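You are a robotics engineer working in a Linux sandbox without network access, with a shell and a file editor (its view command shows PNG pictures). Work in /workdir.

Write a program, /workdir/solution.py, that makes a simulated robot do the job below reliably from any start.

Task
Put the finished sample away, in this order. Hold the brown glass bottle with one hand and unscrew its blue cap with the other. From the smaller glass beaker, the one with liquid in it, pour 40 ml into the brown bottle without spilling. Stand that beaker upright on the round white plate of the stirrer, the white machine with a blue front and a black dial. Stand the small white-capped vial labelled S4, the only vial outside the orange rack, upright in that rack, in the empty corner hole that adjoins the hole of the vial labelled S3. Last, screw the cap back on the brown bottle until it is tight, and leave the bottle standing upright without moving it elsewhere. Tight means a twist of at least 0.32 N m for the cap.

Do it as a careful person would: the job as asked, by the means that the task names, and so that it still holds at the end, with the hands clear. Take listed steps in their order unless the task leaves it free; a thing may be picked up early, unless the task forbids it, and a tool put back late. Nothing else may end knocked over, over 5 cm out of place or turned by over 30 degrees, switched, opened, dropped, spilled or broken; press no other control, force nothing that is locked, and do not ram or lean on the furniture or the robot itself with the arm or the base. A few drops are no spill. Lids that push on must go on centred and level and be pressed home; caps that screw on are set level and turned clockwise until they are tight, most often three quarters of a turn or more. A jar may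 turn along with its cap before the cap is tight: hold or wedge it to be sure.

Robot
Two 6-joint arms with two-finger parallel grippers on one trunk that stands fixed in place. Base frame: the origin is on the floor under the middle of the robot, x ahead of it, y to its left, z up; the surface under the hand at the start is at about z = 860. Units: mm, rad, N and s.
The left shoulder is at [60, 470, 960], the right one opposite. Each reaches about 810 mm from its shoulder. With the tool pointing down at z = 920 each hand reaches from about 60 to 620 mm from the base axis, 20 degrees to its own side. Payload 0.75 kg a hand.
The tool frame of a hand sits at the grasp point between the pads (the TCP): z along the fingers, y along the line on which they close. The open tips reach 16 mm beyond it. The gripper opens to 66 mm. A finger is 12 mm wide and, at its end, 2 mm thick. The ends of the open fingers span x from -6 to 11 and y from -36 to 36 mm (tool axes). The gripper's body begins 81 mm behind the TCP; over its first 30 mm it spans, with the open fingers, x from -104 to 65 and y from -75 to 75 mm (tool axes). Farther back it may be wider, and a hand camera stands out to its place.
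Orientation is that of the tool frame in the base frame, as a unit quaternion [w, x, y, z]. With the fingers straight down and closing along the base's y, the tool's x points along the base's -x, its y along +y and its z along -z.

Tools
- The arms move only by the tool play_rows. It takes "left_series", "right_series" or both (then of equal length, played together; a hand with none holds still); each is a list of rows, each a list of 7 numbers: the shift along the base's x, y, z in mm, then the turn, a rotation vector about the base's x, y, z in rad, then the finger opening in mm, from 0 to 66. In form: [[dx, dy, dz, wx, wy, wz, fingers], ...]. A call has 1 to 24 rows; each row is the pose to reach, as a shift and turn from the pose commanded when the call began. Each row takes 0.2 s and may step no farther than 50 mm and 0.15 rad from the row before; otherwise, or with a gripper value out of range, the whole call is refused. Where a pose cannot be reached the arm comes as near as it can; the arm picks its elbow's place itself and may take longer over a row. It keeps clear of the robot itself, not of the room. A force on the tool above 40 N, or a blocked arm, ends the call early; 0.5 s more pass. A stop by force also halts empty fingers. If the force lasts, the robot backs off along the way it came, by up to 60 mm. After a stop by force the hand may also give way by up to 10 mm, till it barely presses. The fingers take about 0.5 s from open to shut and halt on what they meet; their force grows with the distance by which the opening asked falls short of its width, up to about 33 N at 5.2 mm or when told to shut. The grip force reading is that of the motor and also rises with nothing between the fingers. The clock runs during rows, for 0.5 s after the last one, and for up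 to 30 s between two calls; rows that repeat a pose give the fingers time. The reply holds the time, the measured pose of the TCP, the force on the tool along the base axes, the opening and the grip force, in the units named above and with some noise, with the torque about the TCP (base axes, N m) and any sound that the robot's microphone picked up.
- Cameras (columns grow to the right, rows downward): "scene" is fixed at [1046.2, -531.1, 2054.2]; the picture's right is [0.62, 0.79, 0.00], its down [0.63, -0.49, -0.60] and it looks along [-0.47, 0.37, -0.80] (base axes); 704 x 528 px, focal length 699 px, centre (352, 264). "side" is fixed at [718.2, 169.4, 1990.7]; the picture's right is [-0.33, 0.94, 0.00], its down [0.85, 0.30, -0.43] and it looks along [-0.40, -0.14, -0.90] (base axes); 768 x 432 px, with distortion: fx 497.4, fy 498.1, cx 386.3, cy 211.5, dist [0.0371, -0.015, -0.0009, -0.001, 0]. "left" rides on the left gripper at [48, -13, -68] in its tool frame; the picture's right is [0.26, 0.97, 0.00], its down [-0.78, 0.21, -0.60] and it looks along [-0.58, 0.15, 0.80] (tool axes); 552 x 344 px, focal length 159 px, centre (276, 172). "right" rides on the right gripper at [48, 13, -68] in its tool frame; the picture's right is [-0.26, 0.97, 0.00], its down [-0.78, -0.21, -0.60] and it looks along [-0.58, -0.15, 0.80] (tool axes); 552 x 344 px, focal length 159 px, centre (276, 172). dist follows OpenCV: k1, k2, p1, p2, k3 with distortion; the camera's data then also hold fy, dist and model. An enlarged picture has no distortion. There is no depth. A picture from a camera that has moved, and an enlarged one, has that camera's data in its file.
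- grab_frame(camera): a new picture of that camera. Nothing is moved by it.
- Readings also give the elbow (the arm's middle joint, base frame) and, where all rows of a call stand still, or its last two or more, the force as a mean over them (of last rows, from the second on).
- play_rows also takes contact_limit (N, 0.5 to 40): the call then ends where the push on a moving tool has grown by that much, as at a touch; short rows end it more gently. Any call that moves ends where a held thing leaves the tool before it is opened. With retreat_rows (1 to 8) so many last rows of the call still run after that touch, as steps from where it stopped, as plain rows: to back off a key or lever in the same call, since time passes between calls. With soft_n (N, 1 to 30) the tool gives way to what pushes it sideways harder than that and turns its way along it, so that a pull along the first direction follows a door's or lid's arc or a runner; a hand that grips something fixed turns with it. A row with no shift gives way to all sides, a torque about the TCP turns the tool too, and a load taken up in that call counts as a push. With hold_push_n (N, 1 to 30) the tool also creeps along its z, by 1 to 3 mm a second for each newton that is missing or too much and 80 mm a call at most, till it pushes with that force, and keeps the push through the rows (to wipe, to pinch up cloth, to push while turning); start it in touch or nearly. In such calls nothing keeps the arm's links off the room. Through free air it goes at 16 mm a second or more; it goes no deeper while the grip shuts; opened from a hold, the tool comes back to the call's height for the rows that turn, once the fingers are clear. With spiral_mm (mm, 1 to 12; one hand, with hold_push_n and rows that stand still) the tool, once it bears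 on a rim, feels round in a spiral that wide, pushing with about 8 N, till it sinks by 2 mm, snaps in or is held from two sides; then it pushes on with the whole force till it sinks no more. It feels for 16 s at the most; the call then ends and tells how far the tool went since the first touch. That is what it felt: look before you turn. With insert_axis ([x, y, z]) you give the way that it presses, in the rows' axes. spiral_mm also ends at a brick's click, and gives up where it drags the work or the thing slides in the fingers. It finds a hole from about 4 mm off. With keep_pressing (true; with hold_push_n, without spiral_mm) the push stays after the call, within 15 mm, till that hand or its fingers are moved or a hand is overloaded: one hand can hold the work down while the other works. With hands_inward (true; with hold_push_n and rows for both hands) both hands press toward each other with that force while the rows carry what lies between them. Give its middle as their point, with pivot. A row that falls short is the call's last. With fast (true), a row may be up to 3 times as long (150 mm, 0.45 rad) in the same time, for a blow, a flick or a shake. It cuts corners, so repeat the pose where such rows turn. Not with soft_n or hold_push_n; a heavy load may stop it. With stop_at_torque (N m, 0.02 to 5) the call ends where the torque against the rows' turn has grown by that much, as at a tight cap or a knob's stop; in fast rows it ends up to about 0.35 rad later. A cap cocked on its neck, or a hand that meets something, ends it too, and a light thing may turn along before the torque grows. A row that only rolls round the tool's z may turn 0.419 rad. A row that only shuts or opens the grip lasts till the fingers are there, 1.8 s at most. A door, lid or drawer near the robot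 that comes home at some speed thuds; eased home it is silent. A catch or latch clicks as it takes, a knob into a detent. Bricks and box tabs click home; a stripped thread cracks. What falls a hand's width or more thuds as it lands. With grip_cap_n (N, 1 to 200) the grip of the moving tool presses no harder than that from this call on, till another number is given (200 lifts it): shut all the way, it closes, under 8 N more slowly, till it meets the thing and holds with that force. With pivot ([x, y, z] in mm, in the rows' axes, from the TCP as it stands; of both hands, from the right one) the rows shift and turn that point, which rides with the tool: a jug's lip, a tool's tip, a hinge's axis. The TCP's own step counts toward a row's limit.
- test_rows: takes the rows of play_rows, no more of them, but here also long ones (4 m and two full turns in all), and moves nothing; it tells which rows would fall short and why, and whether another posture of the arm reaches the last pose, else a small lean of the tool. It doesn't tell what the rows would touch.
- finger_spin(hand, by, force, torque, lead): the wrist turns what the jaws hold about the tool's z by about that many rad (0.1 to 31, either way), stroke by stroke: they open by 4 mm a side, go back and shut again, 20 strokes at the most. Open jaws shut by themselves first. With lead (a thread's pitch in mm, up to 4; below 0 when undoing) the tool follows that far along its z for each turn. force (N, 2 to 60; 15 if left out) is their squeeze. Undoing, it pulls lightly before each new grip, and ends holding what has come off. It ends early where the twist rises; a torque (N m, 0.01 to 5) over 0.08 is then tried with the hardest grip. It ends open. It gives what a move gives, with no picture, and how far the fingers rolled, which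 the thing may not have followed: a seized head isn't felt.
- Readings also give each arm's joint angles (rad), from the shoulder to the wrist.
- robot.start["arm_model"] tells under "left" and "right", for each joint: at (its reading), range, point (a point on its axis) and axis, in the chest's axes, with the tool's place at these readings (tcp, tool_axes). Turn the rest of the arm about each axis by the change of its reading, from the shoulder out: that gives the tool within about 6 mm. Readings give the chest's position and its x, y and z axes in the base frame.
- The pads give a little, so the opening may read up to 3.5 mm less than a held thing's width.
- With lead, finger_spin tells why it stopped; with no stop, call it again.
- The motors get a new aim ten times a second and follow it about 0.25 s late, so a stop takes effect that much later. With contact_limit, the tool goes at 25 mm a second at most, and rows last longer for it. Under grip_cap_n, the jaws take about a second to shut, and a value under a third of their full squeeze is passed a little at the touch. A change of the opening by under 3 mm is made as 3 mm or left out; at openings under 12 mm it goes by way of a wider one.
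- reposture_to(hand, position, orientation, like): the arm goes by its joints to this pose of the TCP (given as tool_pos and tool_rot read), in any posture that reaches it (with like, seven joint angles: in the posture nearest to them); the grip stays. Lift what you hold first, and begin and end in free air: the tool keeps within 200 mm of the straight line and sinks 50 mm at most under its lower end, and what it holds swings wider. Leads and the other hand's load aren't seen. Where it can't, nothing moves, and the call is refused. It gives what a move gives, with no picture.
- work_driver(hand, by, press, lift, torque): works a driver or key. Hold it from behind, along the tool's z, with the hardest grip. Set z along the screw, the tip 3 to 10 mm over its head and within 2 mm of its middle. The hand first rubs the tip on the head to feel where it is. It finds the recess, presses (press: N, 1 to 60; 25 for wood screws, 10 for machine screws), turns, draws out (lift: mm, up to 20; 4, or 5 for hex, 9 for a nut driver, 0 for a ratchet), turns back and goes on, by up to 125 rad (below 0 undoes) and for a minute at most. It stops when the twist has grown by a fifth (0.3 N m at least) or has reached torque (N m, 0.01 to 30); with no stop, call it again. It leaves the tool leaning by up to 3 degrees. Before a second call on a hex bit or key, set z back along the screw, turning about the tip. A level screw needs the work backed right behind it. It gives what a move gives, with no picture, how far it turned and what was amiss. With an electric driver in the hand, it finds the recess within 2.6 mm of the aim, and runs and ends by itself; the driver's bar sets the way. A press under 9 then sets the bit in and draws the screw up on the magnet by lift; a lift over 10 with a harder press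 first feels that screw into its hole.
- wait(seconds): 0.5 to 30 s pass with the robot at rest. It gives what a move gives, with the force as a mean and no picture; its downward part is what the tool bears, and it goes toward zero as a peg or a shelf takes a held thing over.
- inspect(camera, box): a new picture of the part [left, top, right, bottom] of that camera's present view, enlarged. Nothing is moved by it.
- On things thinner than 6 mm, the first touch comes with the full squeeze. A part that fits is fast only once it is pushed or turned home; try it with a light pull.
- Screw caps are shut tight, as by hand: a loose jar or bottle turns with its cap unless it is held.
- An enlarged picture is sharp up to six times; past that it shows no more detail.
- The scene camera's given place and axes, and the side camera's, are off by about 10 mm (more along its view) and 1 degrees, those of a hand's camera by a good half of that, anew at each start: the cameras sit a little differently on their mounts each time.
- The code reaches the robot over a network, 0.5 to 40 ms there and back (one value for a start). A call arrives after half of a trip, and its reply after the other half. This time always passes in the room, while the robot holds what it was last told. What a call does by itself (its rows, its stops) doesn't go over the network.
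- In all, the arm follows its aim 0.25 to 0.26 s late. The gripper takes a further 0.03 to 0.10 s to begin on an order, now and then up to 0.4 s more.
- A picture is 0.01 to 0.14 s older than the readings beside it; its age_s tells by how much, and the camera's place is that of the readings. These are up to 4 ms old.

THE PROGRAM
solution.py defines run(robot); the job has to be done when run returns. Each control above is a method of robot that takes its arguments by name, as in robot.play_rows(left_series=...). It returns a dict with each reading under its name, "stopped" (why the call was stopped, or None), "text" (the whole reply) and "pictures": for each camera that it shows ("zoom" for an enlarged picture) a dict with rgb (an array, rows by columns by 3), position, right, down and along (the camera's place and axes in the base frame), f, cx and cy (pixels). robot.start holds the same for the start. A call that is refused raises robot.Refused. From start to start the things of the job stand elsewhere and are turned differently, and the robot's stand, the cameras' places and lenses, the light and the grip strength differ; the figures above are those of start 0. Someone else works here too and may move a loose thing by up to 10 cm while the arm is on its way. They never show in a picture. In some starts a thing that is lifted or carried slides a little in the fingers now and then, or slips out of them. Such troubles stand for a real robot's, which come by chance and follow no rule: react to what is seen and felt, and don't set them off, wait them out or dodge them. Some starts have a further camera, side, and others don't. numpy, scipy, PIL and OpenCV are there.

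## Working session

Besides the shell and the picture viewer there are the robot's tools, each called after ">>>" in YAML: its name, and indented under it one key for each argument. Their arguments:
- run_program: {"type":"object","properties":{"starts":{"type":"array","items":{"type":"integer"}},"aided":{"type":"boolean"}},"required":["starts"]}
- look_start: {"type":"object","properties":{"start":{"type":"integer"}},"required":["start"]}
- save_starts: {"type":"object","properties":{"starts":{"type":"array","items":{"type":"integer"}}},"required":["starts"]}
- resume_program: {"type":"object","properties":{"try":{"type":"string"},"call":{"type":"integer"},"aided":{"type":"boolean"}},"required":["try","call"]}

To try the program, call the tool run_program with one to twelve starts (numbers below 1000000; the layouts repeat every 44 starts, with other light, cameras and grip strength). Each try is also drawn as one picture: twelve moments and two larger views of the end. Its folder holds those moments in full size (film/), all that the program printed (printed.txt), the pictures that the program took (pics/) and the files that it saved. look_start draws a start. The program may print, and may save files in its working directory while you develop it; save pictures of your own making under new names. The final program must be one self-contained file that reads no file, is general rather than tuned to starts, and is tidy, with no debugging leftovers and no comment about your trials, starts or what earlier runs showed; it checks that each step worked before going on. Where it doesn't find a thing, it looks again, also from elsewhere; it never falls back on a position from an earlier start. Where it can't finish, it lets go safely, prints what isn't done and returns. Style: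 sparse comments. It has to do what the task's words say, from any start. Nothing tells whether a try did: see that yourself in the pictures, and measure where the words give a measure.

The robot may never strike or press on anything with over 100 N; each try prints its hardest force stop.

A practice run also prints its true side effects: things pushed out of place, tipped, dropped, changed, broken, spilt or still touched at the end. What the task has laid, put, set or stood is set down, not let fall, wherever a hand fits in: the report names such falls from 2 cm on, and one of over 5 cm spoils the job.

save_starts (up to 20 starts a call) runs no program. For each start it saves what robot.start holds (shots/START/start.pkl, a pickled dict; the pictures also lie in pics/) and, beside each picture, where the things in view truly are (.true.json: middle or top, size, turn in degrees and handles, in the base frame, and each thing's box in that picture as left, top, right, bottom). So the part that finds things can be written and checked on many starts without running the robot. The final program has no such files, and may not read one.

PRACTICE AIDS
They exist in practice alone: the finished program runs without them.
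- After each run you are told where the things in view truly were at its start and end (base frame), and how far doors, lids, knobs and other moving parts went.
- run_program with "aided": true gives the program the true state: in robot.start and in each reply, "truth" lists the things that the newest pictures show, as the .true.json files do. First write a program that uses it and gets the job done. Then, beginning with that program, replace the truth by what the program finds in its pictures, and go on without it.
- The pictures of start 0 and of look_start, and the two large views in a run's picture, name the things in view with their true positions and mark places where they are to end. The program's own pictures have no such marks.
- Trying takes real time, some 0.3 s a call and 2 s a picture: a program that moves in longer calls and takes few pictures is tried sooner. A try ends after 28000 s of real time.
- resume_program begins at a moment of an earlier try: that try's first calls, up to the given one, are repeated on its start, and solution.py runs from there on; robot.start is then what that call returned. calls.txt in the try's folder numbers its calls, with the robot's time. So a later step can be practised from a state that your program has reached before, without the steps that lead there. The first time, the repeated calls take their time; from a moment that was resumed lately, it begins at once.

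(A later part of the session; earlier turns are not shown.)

>>> run_program:
  starts: [24,27,28,29,30,32,33,34]
  aided: true

```text
start 24: the program ran to its end; ended at 784 s after 410 calls; force stops 0; side effects: none; picture: runs/050_start24/film.png
truly, at the start (base frame, mm): lab bottle middle [365.0, -113.0, 928.0], turned -103.0 degrees; small beaker middle [418.0, -211.0, 896.0], turned -19.0 degrees; stirrer plate top [700.0, -120.0, 930.0], turned -90.0 degrees; sample vial middle [400.0, 100.0, 888.0], turned -90.0 degrees; vial rack back third hole top [583.0, 134.0, 864.0], turned -87.0 degrees; cap middle [365.0, -113.0, 989.0], turned -103.0 degrees; vial cap middle [400.0, 100.0, 914.0], turned -90.0 degrees; fluorescence detector zero key middle [601.0, 640.0, 992.0], slid to -0.0 (shut 0.0, open 1.0); medium beaker middle [535.0, -110.0, 907.0], turned -70.0 degrees; fluorescence detector read key middle [601.0, 640.0, 961.0], slid to -0.0 (shut 0.0, open 1.0); cell lid middle [694.0, 511.0, 1059.0], turned to -0.0 degrees (shut 0.0, open 120.0); glass syringe middle [537.0, 374.0, 865.0], turned 86.0 degrees; fluorescence detector ok key middle [600.0, 668.0, 953.0], slid to -0.0 (shut 0.0, open 1.0); sponge middle [525.0, -250.0, 873.0]; sealed reference cell middle [608.0, 389.0, 891.0], turned -94.0 degrees; syringe plunger middle [531.0, 296.0, 865.0], slid to -0.0 (shut 0.0, open 60.0)
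truly, at the end (base frame, mm): lab bottle middle [437.0, -43.0, 928.0], turned -102.0 degrees; small beaker middle [697.0, -119.0, 966.0], turned -22.0 degrees; stirrer plate top [700.0, -120.0, 930.0], turned -90.0 degrees; sample vial middle [585.0, 133.0, 892.0], turned -75.0 degrees; vial rack back third hole top [583.0, 134.0, 864.0], turned -87.0 degrees; measuring cylinder middle [540.0, -440.0, 985.0], turned -90.0 degrees; jar lid middle [535.0, -620.0, 929.0], turned -100.0 degrees; glass syringe middle [537.0, 374.0, 865.0], turned 86.0 degrees; weighing dish middle [538.0, -535.0, 871.0], turned -90.0 degrees; mixer cup middle [630.0, -330.0, 951.0], slid to -0.0 (shut 0.0, open 4.0); syringe plunger middle [531.0, 296.0, 865.0], slid to -0.0 (shut 0.0, open 60.0); vial cap middle [537.0, 216.0, 918.0], turned -100.0 degrees; fluorescence detector zero key middle [601.0, 640.0, 992.0], slid to -0.0 (shut 0.0, open 1.0); salt jar middle [535.0, -620.0, 896.0], turned -100.0 degrees; sponge middle [525.0, -250.0, 873.0]; sealed reference cell middle [608.0, 389.0, 891.0], turned -94.0 degrees
truly, parts that move: fluorescence detector zero key slides from 0 (shut) to 1 (open) mm: -0 at the start, -0 to -0 on the way, -0 at the end; fluorescence detector read key slides from 0 (shut) to 1 (open) mm: -0 at the start, -0 to -0 on the way, -0 at the end; cell lid turns from 0 (shut) to 120 (open) degrees: -0 at the start, -0 to -0 on the way, -0 at the end; fluorescence detector ok key slides from 0 (shut) to 1 (open) mm: -0 at the start, -0 to -0 on the way, -0 at the end; syringe plunger slides from 0 (shut) to 60 (open) mm: -0 at the start, -0 to -0 on the way, -0 at the end; mixer cup slides from 0 (shut) to 4 (open) mm: -0 at the start, -0 to -0 on the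 way, -0 at the end; stirrer dial turns from 0 (shut) to 180 (open) degrees: 0 at the start, 0 to 0 on the way, 0 at the end; spare eject button slides from 0 (shut) to 2 (open) mm: -0 at the start, -0 to -0 on the way, -0 at the end
searched brown bottle 138
Poured 40.4 ml.
DONE [58.1, 17.8] 1.08 7.5

start 27: the program ran to its end; ended at 792 s after 408 calls; force stops 0; side effects: none; picture: runs/050_start27/film.png
truly, at the start (base frame, mm): lab bottle middle [353.0, -22.0, 928.0], turned 18.0 degrees; small beaker middle [419.0, -181.0, 896.0], turned 156.0 degrees; stirrer plate top [700.0, -120.0, 930.0], turned -90.0 degrees; sample vial middle [400.0, 100.0, 888.0], turned -90.0 degrees; vial rack back third hole top [583.0, 134.0, 864.0], turned -87.0 degrees; measuring cylinder middle [540.0, -440.0, 985.0], turned -90.0 degrees; jar lid middle [535.0, -620.0, 929.0], turned -100.0 degrees; weighing dish middle [538.0, -535.0, 871.0], turned -90.0 degrees; fluorescence detector zero key middle [601.0, 641.0, 992.0], slid to -0.0 (shut 0.0, open 1.0); salt jar middle [535.0, -620.0, 896.0], turned -100.0 degrees; glass syringe middle [537.0, 374.0, 865.0], turned 86.0 degrees; fluorescence detector read key middle [601.0, 641.0, 961.0], slid to -0.0 (shut 0.0, open 1.0); cell lid middle [694.0, 511.0, 1059.0], turned to -0.0 degrees (shut 0.0, open 120.0); bottle cap middle [560.0, -735.0, 983.0], turned -80.0 degrees; syringe plunger middle [531.0, 296.0, 865.0], slid to -0.0 (shut 0.0, open 60.0); mixer cup middle [630.0, -330.0, 951.0], slid to -0.0 (shut 0.0, open 4.0)
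truly, at the end (base frame, mm): lab bottle middle [350.0, -19.0, 928.0], turned 16.0 degrees; small beaker middle [700.0, -120.0, 966.0], turned 150.0 degrees; stirrer plate top [700.0, -120.0, 930.0], turned -90.0 degrees; sample vial middle [583.0, 132.0, 892.0], turned -76.0 degrees; vial rack back third hole top [583.0, 134.0, 864.0], turned -87.0 degrees; measuring cylinder middle [540.0, -440.0, 985.0], turned -90.0 degrees; jar lid middle [535.0, -620.0, 929.0], turned -100.0 degrees; glass syringe middle [537.0, 374.0, 865.0], turned 86.0 degrees; weighing dish middle [538.0, -535.0, 871.0], turned -90.0 degrees; syringe plunger middle [531.0, 296.0, 865.0], slid to -0.0 (shut 0.0, open 60.0); fluorescence detector zero key middle [601.0, 641.0, 992.0], slid to -0.0 (shut 0.0, open 1.0); vial cap middle [537.0, 216.0, 918.0], turned -100.0 degrees; mixer cup middle [630.0, -330.0, 951.0], slid to -0.0 (shut 0.0, open 4.0); salt jar middle [535.0, -620.0, 896.0], turned -100.0 degrees; sealed reference cell middle [608.0, 389.0, 891.0], turned -94.0 degrees; sealed reference cell middle [606.0, 363.0, 891.0], turned -94.0 degrees
truly, parts that move: fluorescence detector zero key slides from 0 (shut) to 1 (open) mm: -0 at the start, -0 to -0 on the way, -0 at the end; fluorescence detector read key slides from 0 (shut) to 1 (open) mm: -0 at the start, -0 to -0 on the way, -0 at the end; cell lid turns from 0 (shut) to 120 (open) degrees: -0 at the start, -0 to -0 on the way, -0 at the end; syringe plunger slides from 0 (shut) to 60 (open) mm: -0 at the start, -0 to -0 on the way, -0 at the end; mixer cup slides from 0 (shut) to 4 (open) mm: -0 at the start, -0 to -0 on the way, -0 at the end; stirrer dial turns from 0 (shut) to 180 (open) degrees: 0 at the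 start, 0 to 0 on the way, 0 at the end; spare eject button slides from 0 (shut) to 2 (open) mm: -0 at the start, -0 to -0 on the way, -0 at the end; spare computer power button slides from 0 (shut) to 2 (open) mm: -0 at the start, -0 to -0 on the way, -0 at the end
Poured 40.8 ml.
DONE [56.3, 15.5] 0.96 7.5

start 28: the program ran to its end; ended at 462 s after 262 calls; force stops 0; side effects: spilled 4 ml or g; something was spilt; picture: runs/050_start28/film.png
truly, at the start (base frame, mm): lab bottle middle [319.0, -211.0, 928.0], turned 177.0 degrees; small beaker middle [350.0, -299.0, 896.0], turned -90.0 degrees; stirrer plate top [650.0, -220.0, 930.0], turned -90.0 degrees; sample vial middle [350.0, 0.0, 888.0], turned -90.0 degrees; vial rack back third hole top [533.0, 34.0, 864.0], turned -87.0 degrees; cap middle [319.0, -211.0, 989.0], turned 177.0 degrees; fluorescence detector zero key middle [551.0, 540.0, 992.0], slid to -0.0 (shut 0.0, open 1.0); fluorescence detector read key middle [551.0, 540.0, 961.0], slid to -0.0 (shut 0.0, open 1.0); fluorescence detector ok key middle [550.0, 568.0, 953.0], slid to -0.0 (shut 0.0, open 1.0); cell lid middle [644.0, 411.0, 1059.0], turned to -0.0 degrees (shut 0.0, open 120.0); medium beaker middle [485.0, -210.0, 907.0], turned -70.0 degrees; sponge middle [475.0, -350.0, 873.0]; measuring cylinder middle [490.0, -540.0, 985.0], turned -90.0 degrees; stirrer dial middle [536.0, -259.0, 894.0], turned to 0.0 degrees (shut 0.0, open 180.0); mixer cup middle [580.0, -430.0, 951.0], slid to -0.0 (shut 0.0, open 4.0); glass syringe middle [487.0, 274.0, 865.0], turned 86.0 degrees
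truly, at the end (base frame, mm): lab bottle middle [299.0, -189.0, 928.0], turned 148.0 degrees; small beaker middle [293.0, -548.0, 896.0], turned -131.0 degrees; stirrer plate top [650.0, -220.0, 930.0], turned -90.0 degrees; sample vial middle [350.0, 0.0, 888.0], turned -90.0 degrees; vial rack back third hole top [533.0, 34.0, 864.0], turned -87.0 degrees; measuring cylinder middle [490.0, -540.0, 985.0], turned -90.0 degrees; cap middle [350.0, -459.0, 873.0], turned 162.0 degrees; fluorescence detector zero key middle [551.0, 540.0, 992.0], slid to -0.0 (shut 0.0, open 1.0); mixer cup middle [580.0, -430.0, 951.0], slid to -0.0 (shut 0.0, open 4.0); sponge middle [475.0, -350.0, 873.0]; fluorescence detector read key middle [551.0, 540.0, 961.0], slid to -0.0 (shut 0.0, open 1.0); fluorescence detector ok key middle [550.0, 568.0, 953.0], slid to -0.0 (shut 0.0, open 1.0); cell lid middle [644.0, 411.0, 1059.0], turned to -0.0 degrees (shut 0.0, open 120.0); vortex mixer middle [580.0, -430.0, 899.0], turned -95.0 degrees; medium beaker middle [485.0, -210.0, 907.0], turned -70.0 degrees; stirrer dial middle [536.0, -259.0, 894.0], turned to 0.0 degrees (shut 0.0, open 180.0)
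truly, parts that move: fluorescence detector zero key slides from 0 (shut) to 1 (open) mm: -0 at the start, -0 to -0 on the way, -0 at the end; fluorescence detector read key slides from 0 (shut) to 1 (open) mm: -0 at the start, -0 to -0 on the way, -0 at the end; fluorescence detector ok key slides from 0 (shut) to 1 (open) mm: -0 at the start, -0 to -0 on the way, -0 at the end; cell lid turns from 0 (shut) to 120 (open) degrees: -0 at the start, -0 to -0 on the way, -0 at the end; stirrer dial turns from 0 (shut) to 180 (open) degrees: 0 at the start, 0 to 0 on the way, 0 at the end; mixer cup slides from 0 (shut) to 4 (open) mm: -0 at the start, -0 to -0 on the way, -0 at the end; spare computer power button slides from 0 (shut) to 2 (open) mm: -0 at the start, -0 to -0 on the way, -0 at the end; spare eject button slides from 0 (shut) to 2 (open) mm: -0 at the start, -0 to -0 on the way, -0 at the end
FAIL pour 145 Slipped('the small beaker slipped from the right hand')
searched small beaker 166
FAIL pour 183 Failed('the bottle is not seen under the beaker')
searched brown bottle 214
FAIL pour 224 Failed('the right hand does not reach [ 241. -530.  909.]')
FAIL pour 240 Failed('the right hand does not reach [ 240. -530.  909.]')
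FAIL pour 256 Failed('the right hand does not reach [ 240. -530.  909.]')

start 29: the program ran to its end; ended at 791 s after 428 calls; force stops 0; side effects: none; picture: runs/050_start29/film.png
truly, at the start (base frame, mm): lab bottle middle [429.0, -120.0, 928.0], turned -176.0 degrees; small beaker middle [412.0, -286.0, 896.0], turned -139.0 degrees; stirrer plate top [700.0, -220.0, 930.0], turned -90.0 degrees; sample vial middle [400.0, 0.0, 888.0], turned -90.0 degrees; vial rack back third hole top [583.0, 34.0, 864.0], turned -87.0 degrees; cap middle [429.0, -120.0, 989.0], turned -176.0 degrees; fluorescence detector zero key middle [601.0, 541.0, 992.0], slid to -0.0 (shut 0.0, open 1.0); fluorescence detector read key middle [601.0, 541.0, 961.0], slid to -0.0 (shut 0.0, open 1.0); fluorescence detector ok key middle [600.0, 569.0, 953.0], slid to -0.0 (shut 0.0, open 1.0); vial cap middle [400.0, 0.0, 914.0], turned -90.0 degrees; medium beaker middle [535.0, -210.0, 907.0], turned -70.0 degrees; cell lid middle [694.0, 411.0, 1059.0], turned to -0.0 degrees (shut 0.0, open 120.0); glass syringe middle [537.0, 274.0, 865.0], turned 86.0 degrees; sponge middle [525.0, -350.0, 873.0]; bottle cap middle [650.0, -95.0, 1023.0], turned -90.0 degrees; stirrer dial middle [586.0, -259.0, 894.0], turned to 0.0 degrees (shut 0.0, open 180.0)
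truly, at the end (base frame, mm): lab bottle middle [366.0, -164.0, 928.0], turned -179.0 degrees; small beaker middle [701.0, -219.0, 966.0], turned -146.0 degrees; stirrer plate top [700.0, -220.0, 930.0], turned -90.0 degrees; sample vial middle [585.0, 33.0, 892.0], turned -76.0 degrees; vial rack back third hole top [583.0, 35.0, 864.0], turned -87.0 degrees; cap middle [366.0, -164.0, 989.0], turned 54.0 degrees; measuring cylinder middle [540.0, -540.0, 985.0], turned -90.0 degrees; fluorescence detector zero key middle [601.0, 541.0, 992.0], slid to -0.0 (shut 0.0, open 1.0); sponge middle [525.0, -350.0, 873.0]; fluorescence detector read key middle [601.0, 541.0, 961.0], slid to -0.0 (shut 0.0, open 1.0); mixer cup middle [630.0, -430.0, 951.0], slid to -0.0 (shut 0.0, open 4.0); fluorescence detector ok key middle [600.0, 569.0, 953.0], slid to -0.0 (shut 0.0, open 1.0); cell lid middle [694.0, 411.0, 1059.0], turned to -0.0 degrees (shut 0.0, open 120.0); medium beaker middle [535.0, -210.0, 907.0], turned -70.0 degrees; glass syringe middle [537.0, 274.0, 865.0], turned 86.0 degrees; vortex mixer middle [630.0, -430.0, 899.0], turned -95.0 degrees
truly, parts that move: fluorescence detector zero key slides from 0 (shut) to 1 (open) mm: -0 at the start, -0 to -0 on the way, -0 at the end; fluorescence detector read key slides from 0 (shut) to 1 (open) mm: -0 at the start, -0 to -0 on the way, -0 at the end; fluorescence detector ok key slides from 0 (shut) to 1 (open) mm: -0 at the start, -0 to -0 on the way, -0 at the end; cell lid turns from 0 (shut) to 120 (open) degrees: -0 at the start, -0 to -0 on the way, -0 at the end; stirrer dial turns from 0 (shut) to 180 (open) degrees: 0 at the start, 0 to 0 on the way, 0 at the end; mixer cup slides from 0 (shut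) to 4 (open) mm: -0 at the start, -0 to -0 on the way, -0 at the end; spare eject button slides from 0 (shut) to 2 (open) mm: -0 at the start, -0 to -0 on the way, -0 at the end; spare computer power button slides from 0 (shut) to 2 (open) mm: -0 at the start, -0 to -0 on the way, -0 at the end
FAIL pour 148 Failed('the bottle is not seen under the beaker')
searched brown bottle 180
Poured 41.2 ml.
DONE [54.7, 54.4, 13.4] 0.79 9.0

start 30: the program ran to its end; ended at 760 s after 415 calls; force stops 0; side effects: none; picture: runs/050_start30/film.png
truly, at the start (base frame, mm): lab bottle middle [413.0, -125.0, 928.0], turned 4.0 degrees; small beaker middle [382.0, -310.0, 896.0], turned -4.0 degrees; stirrer plate top [700.0, -220.0, 930.0], turned -90.0 degrees; sample vial middle [400.0, 0.0, 888.0], turned -90.0 degrees; vial rack back third hole top [583.0, 34.0, 864.0], turned -87.0 degrees; cap middle [413.0, -125.0, 989.0], turned 4.0 degrees; fluorescence detector zero key middle [601.0, 541.0, 992.0], slid to -0.0 (shut 0.0, open 1.0); fluorescence detector read key middle [601.0, 541.0, 961.0], slid to -0.0 (shut 0.0, open 1.0); fluorescence detector ok key middle [600.0, 569.0, 953.0], slid to -0.0 (shut 0.0, open 1.0); vial cap middle [400.0, 0.0, 914.0], turned -90.0 degrees; medium beaker middle [535.0, -210.0, 907.0], turned -70.0 degrees; cell lid middle [694.0, 411.0, 1059.0], turned to -0.0 degrees (shut 0.0, open 120.0); bottle cap middle [650.0, -95.0, 1023.0], turned -90.0 degrees; sponge middle [525.0, -350.0, 873.0]; glass syringe middle [537.0, 274.0, 865.0], turned 86.0 degrees; stirrer dial middle [586.0, -259.0, 894.0], turned to 0.0 degrees (shut 0.0, open 180.0)
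truly, at the end (base frame, mm): lab bottle middle [410.0, -122.0, 928.0], turned 3.0 degrees; small beaker middle [697.0, -219.0, 966.0], turned 1.0 degrees; stirrer plate top [700.0, -220.0, 930.0], turned -90.0 degrees; sample vial middle [585.0, 33.0, 892.0], turned -73.0 degrees; vial rack back third hole top [583.0, 34.0, 864.0], turned -87.0 degrees; measuring cylinder middle [540.0, -540.0, 985.0], turned -90.0 degrees; fluorescence detector zero key middle [601.0, 541.0, 992.0], slid to -0.0 (shut 0.0, open 1.0); fluorescence detector read key middle [601.0, 541.0, 961.0], slid to -0.0 (shut 0.0, open 1.0); sponge middle [525.0, -350.0, 873.0]; cap middle [410.0, -122.0, 989.0], turned -44.0 degrees; fluorescence detector ok key middle [600.0, 569.0, 953.0], slid to -0.0 (shut 0.0, open 1.0); mixer cup middle [630.0, -430.0, 951.0], slid to -0.0 (shut 0.0, open 4.0); cell lid middle [694.0, 411.0, 1059.0], turned to -0.0 degrees (shut 0.0, open 120.0); glass syringe middle [537.0, 274.0, 865.0], turned 86.0 degrees; medium beaker middle [535.0, -210.0, 907.0], turned -70.0 degrees; vortex mixer middle [630.0, -430.0, 899.0], turned -95.0 degrees
truly, parts that move: fluorescence detector zero key slides from 0 (shut) to 1 (open) mm: -0 at the start, -0 to -0 on the way, -0 at the end; fluorescence detector read key slides from 0 (shut) to 1 (open) mm: -0 at the start, -0 to -0 on the way, -0 at the end; fluorescence detector ok key slides from 0 (shut) to 1 (open) mm: -0 at the start, -0 to -0 on the way, -0 at the end; cell lid turns from 0 (shut) to 120 (open) degrees: -0 at the start, -0 to -0 on the way, -0 at the end; stirrer dial turns from 0 (shut) to 180 (open) degrees: 0 at the start, 0 to 0 on the way, 0 at the end; mixer cup slides from 0 (shut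) to 4 (open) mm: -0 at the start, -0 to -0 on the way, -0 at the end; spare eject button slides from 0 (shut) to 2 (open) mm: -0 at the start, -0 to -0 on the way, -0 at the end; syringe plunger slides from 0 (shut) to 60 (open) mm: -0 at the start, -0 to -0 on the way, -0 at the end
Poured 40.1 ml.
DONE [57.8, 20.0, 17.7] 0.97 7.6

start 32: the program ran to its end; ended at 803 s after 407 calls; force stops 0; side effects: none; picture: runs/050_start32/film.png
truly, at the start (base frame, mm): lab bottle middle [409.0, -59.0, 928.0], turned 59.0 degrees; small beaker middle [377.0, -263.0, 896.0], turned 173.0 degrees; stirrer plate top [700.0, -170.0, 930.0], turned -90.0 degrees; sample vial middle [400.0, 50.0, 888.0], turned -90.0 degrees; vial rack back third hole top [583.0, 84.0, 864.0], turned -87.0 degrees; measuring cylinder middle [540.0, -490.0, 985.0], turned -90.0 degrees; fluorescence detector zero key middle [601.0, 591.0, 992.0], slid to -0.0 (shut 0.0, open 1.0); fluorescence detector read key middle [601.0, 591.0, 961.0], slid to -0.0 (shut 0.0, open 1.0); jar lid middle [535.0, -670.0, 929.0], turned -100.0 degrees; weighing dish middle [538.0, -585.0, 871.0], turned -90.0 degrees; fluorescence detector ok key middle [600.0, 619.0, 953.0], slid to -0.0 (shut 0.0, open 1.0); mixer cup middle [630.0, -380.0, 951.0], slid to -0.0 (shut 0.0, open 4.0); sponge middle [525.0, -300.0, 873.0]; cell lid middle [694.0, 461.0, 1059.0], turned to -0.0 degrees (shut 0.0, open 120.0); salt jar middle [535.0, -670.0, 896.0], turned -100.0 degrees; glass syringe middle [537.0, 324.0, 865.0], turned 86.0 degrees
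truly, at the end (base frame, mm): lab bottle middle [406.0, -55.0, 928.0], turned 58.0 degrees; small beaker middle [701.0, -169.0, 966.0], turned 165.0 degrees; stirrer plate top [700.0, -170.0, 930.0], turned -90.0 degrees; sample vial middle [586.0, 82.0, 892.0], turned -76.0 degrees; vial rack back third hole top [583.0, 84.0, 864.0], turned -87.0 degrees; measuring cylinder middle [540.0, -490.0, 985.0], turned -90.0 degrees; fluorescence detector zero key middle [601.0, 591.0, 992.0], slid to -0.0 (shut 0.0, open 1.0); sponge middle [525.0, -300.0, 873.0]; mixer cup middle [630.0, -380.0, 951.0], slid to -0.0 (shut 0.0, open 4.0); fluorescence detector read key middle [601.0, 591.0, 961.0], slid to -0.0 (shut 0.0, open 1.0); glass syringe middle [537.0, 324.0, 865.0], turned 86.0 degrees; weighing dish middle [538.0, -585.0, 871.0], turned -90.0 degrees; jar lid middle [535.0, -670.0, 929.0], turned -100.0 degrees; cell lid middle [694.0, 461.0, 1059.0], turned to -0.0 degrees (shut 0.0, open 120.0); fluorescence detector ok key middle [600.0, 619.0, 953.0], slid to -0.0 (shut 0.0, open 1.0); vortex mixer middle [630.0, -380.0, 899.0], turned -95.0 degrees
truly, parts that move: fluorescence detector zero key slides from 0 (shut) to 1 (open) mm: -0 at the start, -0 to -0 on the way, -0 at the end; fluorescence detector read key slides from 0 (shut) to 1 (open) mm: -0 at the start, -0 to -0 on the way, -0 at the end; fluorescence detector ok key slides from 0 (shut) to 1 (open) mm: -0 at the start, -0 to -0 on the way, -0 at the end; mixer cup slides from 0 (shut) to 4 (open) mm: -0 at the start, -0 to -0 on the way, -0 at the end; cell lid turns from 0 (shut) to 120 (open) degrees: -0 at the start, -0 to -0 on the way, -0 at the end; fluorescence detector ce key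 slides from 0 (shut) to 1 (open) mm: -0 at the start, -0 to -0 on the way, -0 at the end; stirrer dial turns from 0 (shut) to 180 (open) degrees: 0 at the start, 0 to 0 on the way, 0 at the end; spare eject button slides from 0 (shut) to 2 (open) mm: -0 at the start, -0 to -0 on the way, -0 at the end
Poured 41.8 ml.
DONE [57.7, 15.9] 0.94 7.9

start 33: the program ran to its end; ended at 766 s after 421 calls; force stops 0; side effects: none; picture: runs/050_start33/film.png
truly, at the start (base frame, mm): lab bottle middle [367.0, -64.0, 928.0], turned -47.0 degrees; small beaker middle [418.0, -192.0, 896.0], turned -49.0 degrees; stirrer plate top [700.0, -120.0, 930.0], turned -90.0 degrees; sample vial middle [400.0, 100.0, 888.0], turned -90.0 degrees; vial rack back third hole top [583.0, 134.0, 864.0], turned -87.0 degrees; measuring cylinder middle [540.0, -440.0, 985.0], turned -90.0 degrees; jar lid middle [535.0, -620.0, 929.0], turned -100.0 degrees; weighing dish middle [538.0, -535.0, 871.0], turned -90.0 degrees; fluorescence detector zero key middle [601.0, 641.0, 992.0], slid to -0.0 (shut 0.0, open 1.0); salt jar middle [535.0, -620.0, 896.0], turned -100.0 degrees; glass syringe middle [537.0, 374.0, 865.0], turned 86.0 degrees; fluorescence detector read key middle [601.0, 641.0, 961.0], slid to -0.0 (shut 0.0, open 1.0); cell lid middle [694.0, 511.0, 1059.0], turned to -0.0 degrees (shut 0.0, open 120.0); fluorescence detector ok key middle [600.0, 669.0, 953.0], slid to -0.0 (shut 0.0, open 1.0); mixer cup middle [630.0, -330.0, 951.0], slid to -0.0 (shut 0.0, open 4.0); syringe plunger middle [531.0, 296.0, 865.0], slid to -0.0 (shut 0.0, open 60.0)
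truly, at the end (base frame, mm): lab bottle middle [363.0, -63.0, 928.0], turned -47.0 degrees; small beaker middle [698.0, -117.0, 966.0], turned -45.0 degrees; stirrer plate top [700.0, -120.0, 930.0], turned -90.0 degrees; sample vial middle [584.0, 132.0, 892.0], turned -74.0 degrees; vial rack back third hole top [583.0, 134.0, 864.0], turned -87.0 degrees; measuring cylinder middle [540.0, -440.0, 985.0], turned -90.0 degrees; jar lid middle [535.0, -620.0, 929.0], turned -100.0 degrees; weighing dish middle [538.0, -535.0, 871.0], turned -90.0 degrees; glass syringe middle [537.0, 374.0, 865.0], turned 86.0 degrees; mixer cup middle [630.0, -330.0, 951.0], slid to -0.0 (shut 0.0, open 4.0); syringe plunger middle [531.0, 296.0, 865.0], slid to -0.0 (shut 0.0, open 60.0); vial cap middle [537.0, 216.0, 918.0], turned -100.0 degrees; salt jar middle [535.0, -620.0, 896.0], turned -100.0 degrees; fluorescence detector zero key middle [601.0, 641.0, 992.0], slid to -0.0 (shut 0.0, open 1.0); sponge middle [525.0, -250.0, 873.0]; sealed reference cell middle [608.0, 389.0, 891.0], turned -94.0 degrees
truly, parts that move: fluorescence detector zero key slides from 0 (shut) to 1 (open) mm: -0 at the start, -0 to -0 on the way, -0 at the end; fluorescence detector read key slides from 0 (shut) to 1 (open) mm: -0 at the start, -0 to -0 on the way, -0 at the end; cell lid turns from 0 (shut) to 120 (open) degrees: -0 at the start, -0 to -0 on the way, -0 at the end; fluorescence detector ok key slides from 0 (shut) to 1 (open) mm: -0 at the start, -0 to -0 on the way, -0 at the end; mixer cup slides from 0 (shut) to 4 (open) mm: -0 at the start, -0 to -0 on the way, -0 at the end; syringe plunger slides from 0 (shut) to 60 (open) mm: -0 at the start, -0 to -0 on the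 way, -0 at the end; stirrer dial turns from 0 (shut) to 180 (open) degrees: 0 at the start, 0 to 0 on the way, 0 at the end; spare eject button slides from 0 (shut) to 2 (open) mm: -0 at the start, -0 to -0 on the way, -0 at the end
FAIL pour 143 Failed('the small beaker has slid in the fingers')
While withdrawing: the right hand is held up.
Poured 40.1 ml.
DONE [54.7, 54.7, 14.7] 1.26 7.5

start 34: the program ran to its end; ended at 854 s after 446 calls; force stops 0; side effects: none; picture: runs/050_start34/film.png
truly, at the start (base frame, mm): lab bottle middle [393.0, -78.0, 928.0], turned -54.0 degrees; small beaker middle [416.0, -184.0, 896.0], turned -71.0 degrees; stirrer plate top [700.0, -120.0, 930.0], turned -90.0 degrees; sample vial middle [400.0, 100.0, 888.0], turned -90.0 degrees; vial rack back third hole top [583.0, 134.0, 864.0], turned -87.0 degrees; cap middle [393.0, -78.0, 989.0], turned -54.0 degrees; fluorescence detector zero key middle [601.0, 641.0, 992.0], slid to -0.0 (shut 0.0, open 1.0); glass syringe middle [537.0, 374.0, 865.0], turned 86.0 degrees; vial cap middle [400.0, 100.0, 914.0], turned -90.0 degrees; fluorescence detector read key middle [601.0, 641.0, 961.0], slid to -0.0 (shut 0.0, open 1.0); cell lid middle [694.0, 511.0, 1059.0], turned to -0.0 degrees (shut 0.0, open 120.0); medium beaker middle [535.0, -110.0, 907.0], turned -70.0 degrees; fluorescence detector ok key middle [600.0, 669.0, 953.0], slid to -0.0 (shut 0.0, open 1.0); syringe plunger middle [531.0, 296.0, 865.0], slid to -0.0 (shut 0.0, open 60.0); sealed reference cell middle [608.0, 389.0, 891.0], turned -94.0 degrees; sealed reference cell middle [606.0, 363.0, 891.0], turned -94.0 degrees
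truly, at the end (base frame, mm): lab bottle middle [390.0, -75.0, 928.0], turned -58.0 degrees; small beaker middle [700.0, -118.0, 966.0], turned -80.0 degrees; stirrer plate top [700.0, -120.0, 930.0], turned -90.0 degrees; sample vial middle [585.0, 132.0, 892.0], turned -75.0 degrees; vial rack back third hole top [583.0, 134.0, 864.0], turned -87.0 degrees; measuring cylinder middle [540.0, -440.0, 985.0], turned -90.0 degrees; jar lid middle [535.0, -620.0, 929.0], turned -100.0 degrees; glass syringe middle [537.0, 374.0, 865.0], turned 86.0 degrees; weighing dish middle [538.0, -535.0, 871.0], turned -90.0 degrees; syringe plunger middle [531.0, 296.0, 865.0], slid to -0.0 (shut 0.0, open 60.0); vial cap middle [537.0, 216.0, 918.0], turned -100.0 degrees; mixer cup middle [630.0, -330.0, 951.0], slid to -0.0 (shut 0.0, open 4.0); fluorescence detector zero key middle [601.0, 641.0, 992.0], slid to -0.0 (shut 0.0, open 1.0); sealed reference cell middle [608.0, 389.0, 891.0], turned -94.0 degrees; sealed reference cell middle [606.0, 363.0, 891.0], turned -94.0 degrees; salt jar middle [535.0, -620.0, 896.0], turned -100.0 degrees
truly, parts that move: fluorescence detector zero key slides from 0 (shut) to 1 (open) mm: -0 at the start, -0 to -0 on the way, -0 at the end; fluorescence detector read key slides from 0 (shut) to 1 (open) mm: -0 at the start, -0 to -0 on the way, -0 at the end; cell lid turns from 0 (shut) to 120 (open) degrees: -0 at the start, -0 to -0 on the way, -0 at the end; fluorescence detector ok key slides from 0 (shut) to 1 (open) mm: -0 at the start, -0 to -0 on the way, -0 at the end; syringe plunger slides from 0 (shut) to 60 (open) mm: -0 at the start, -0 to -0 on the way, -0 at the end; mixer cup slides from 0 (shut) to 4 (open) mm: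 -0 at the start, -0 to -0 on the way, -0 at the end; stirrer dial turns from 0 (shut) to 180 (open) degrees: 0 at the start, 0 to 0 on the way, 0 at the end; spare eject button slides from 0 (shut) to 2 (open) mm: -0 at the start, -0 to -0 on the way, -0 at the end
Poured 38.8 ml.
DONE [55.2, 16.8, 16.4] 0.77 7.8
```

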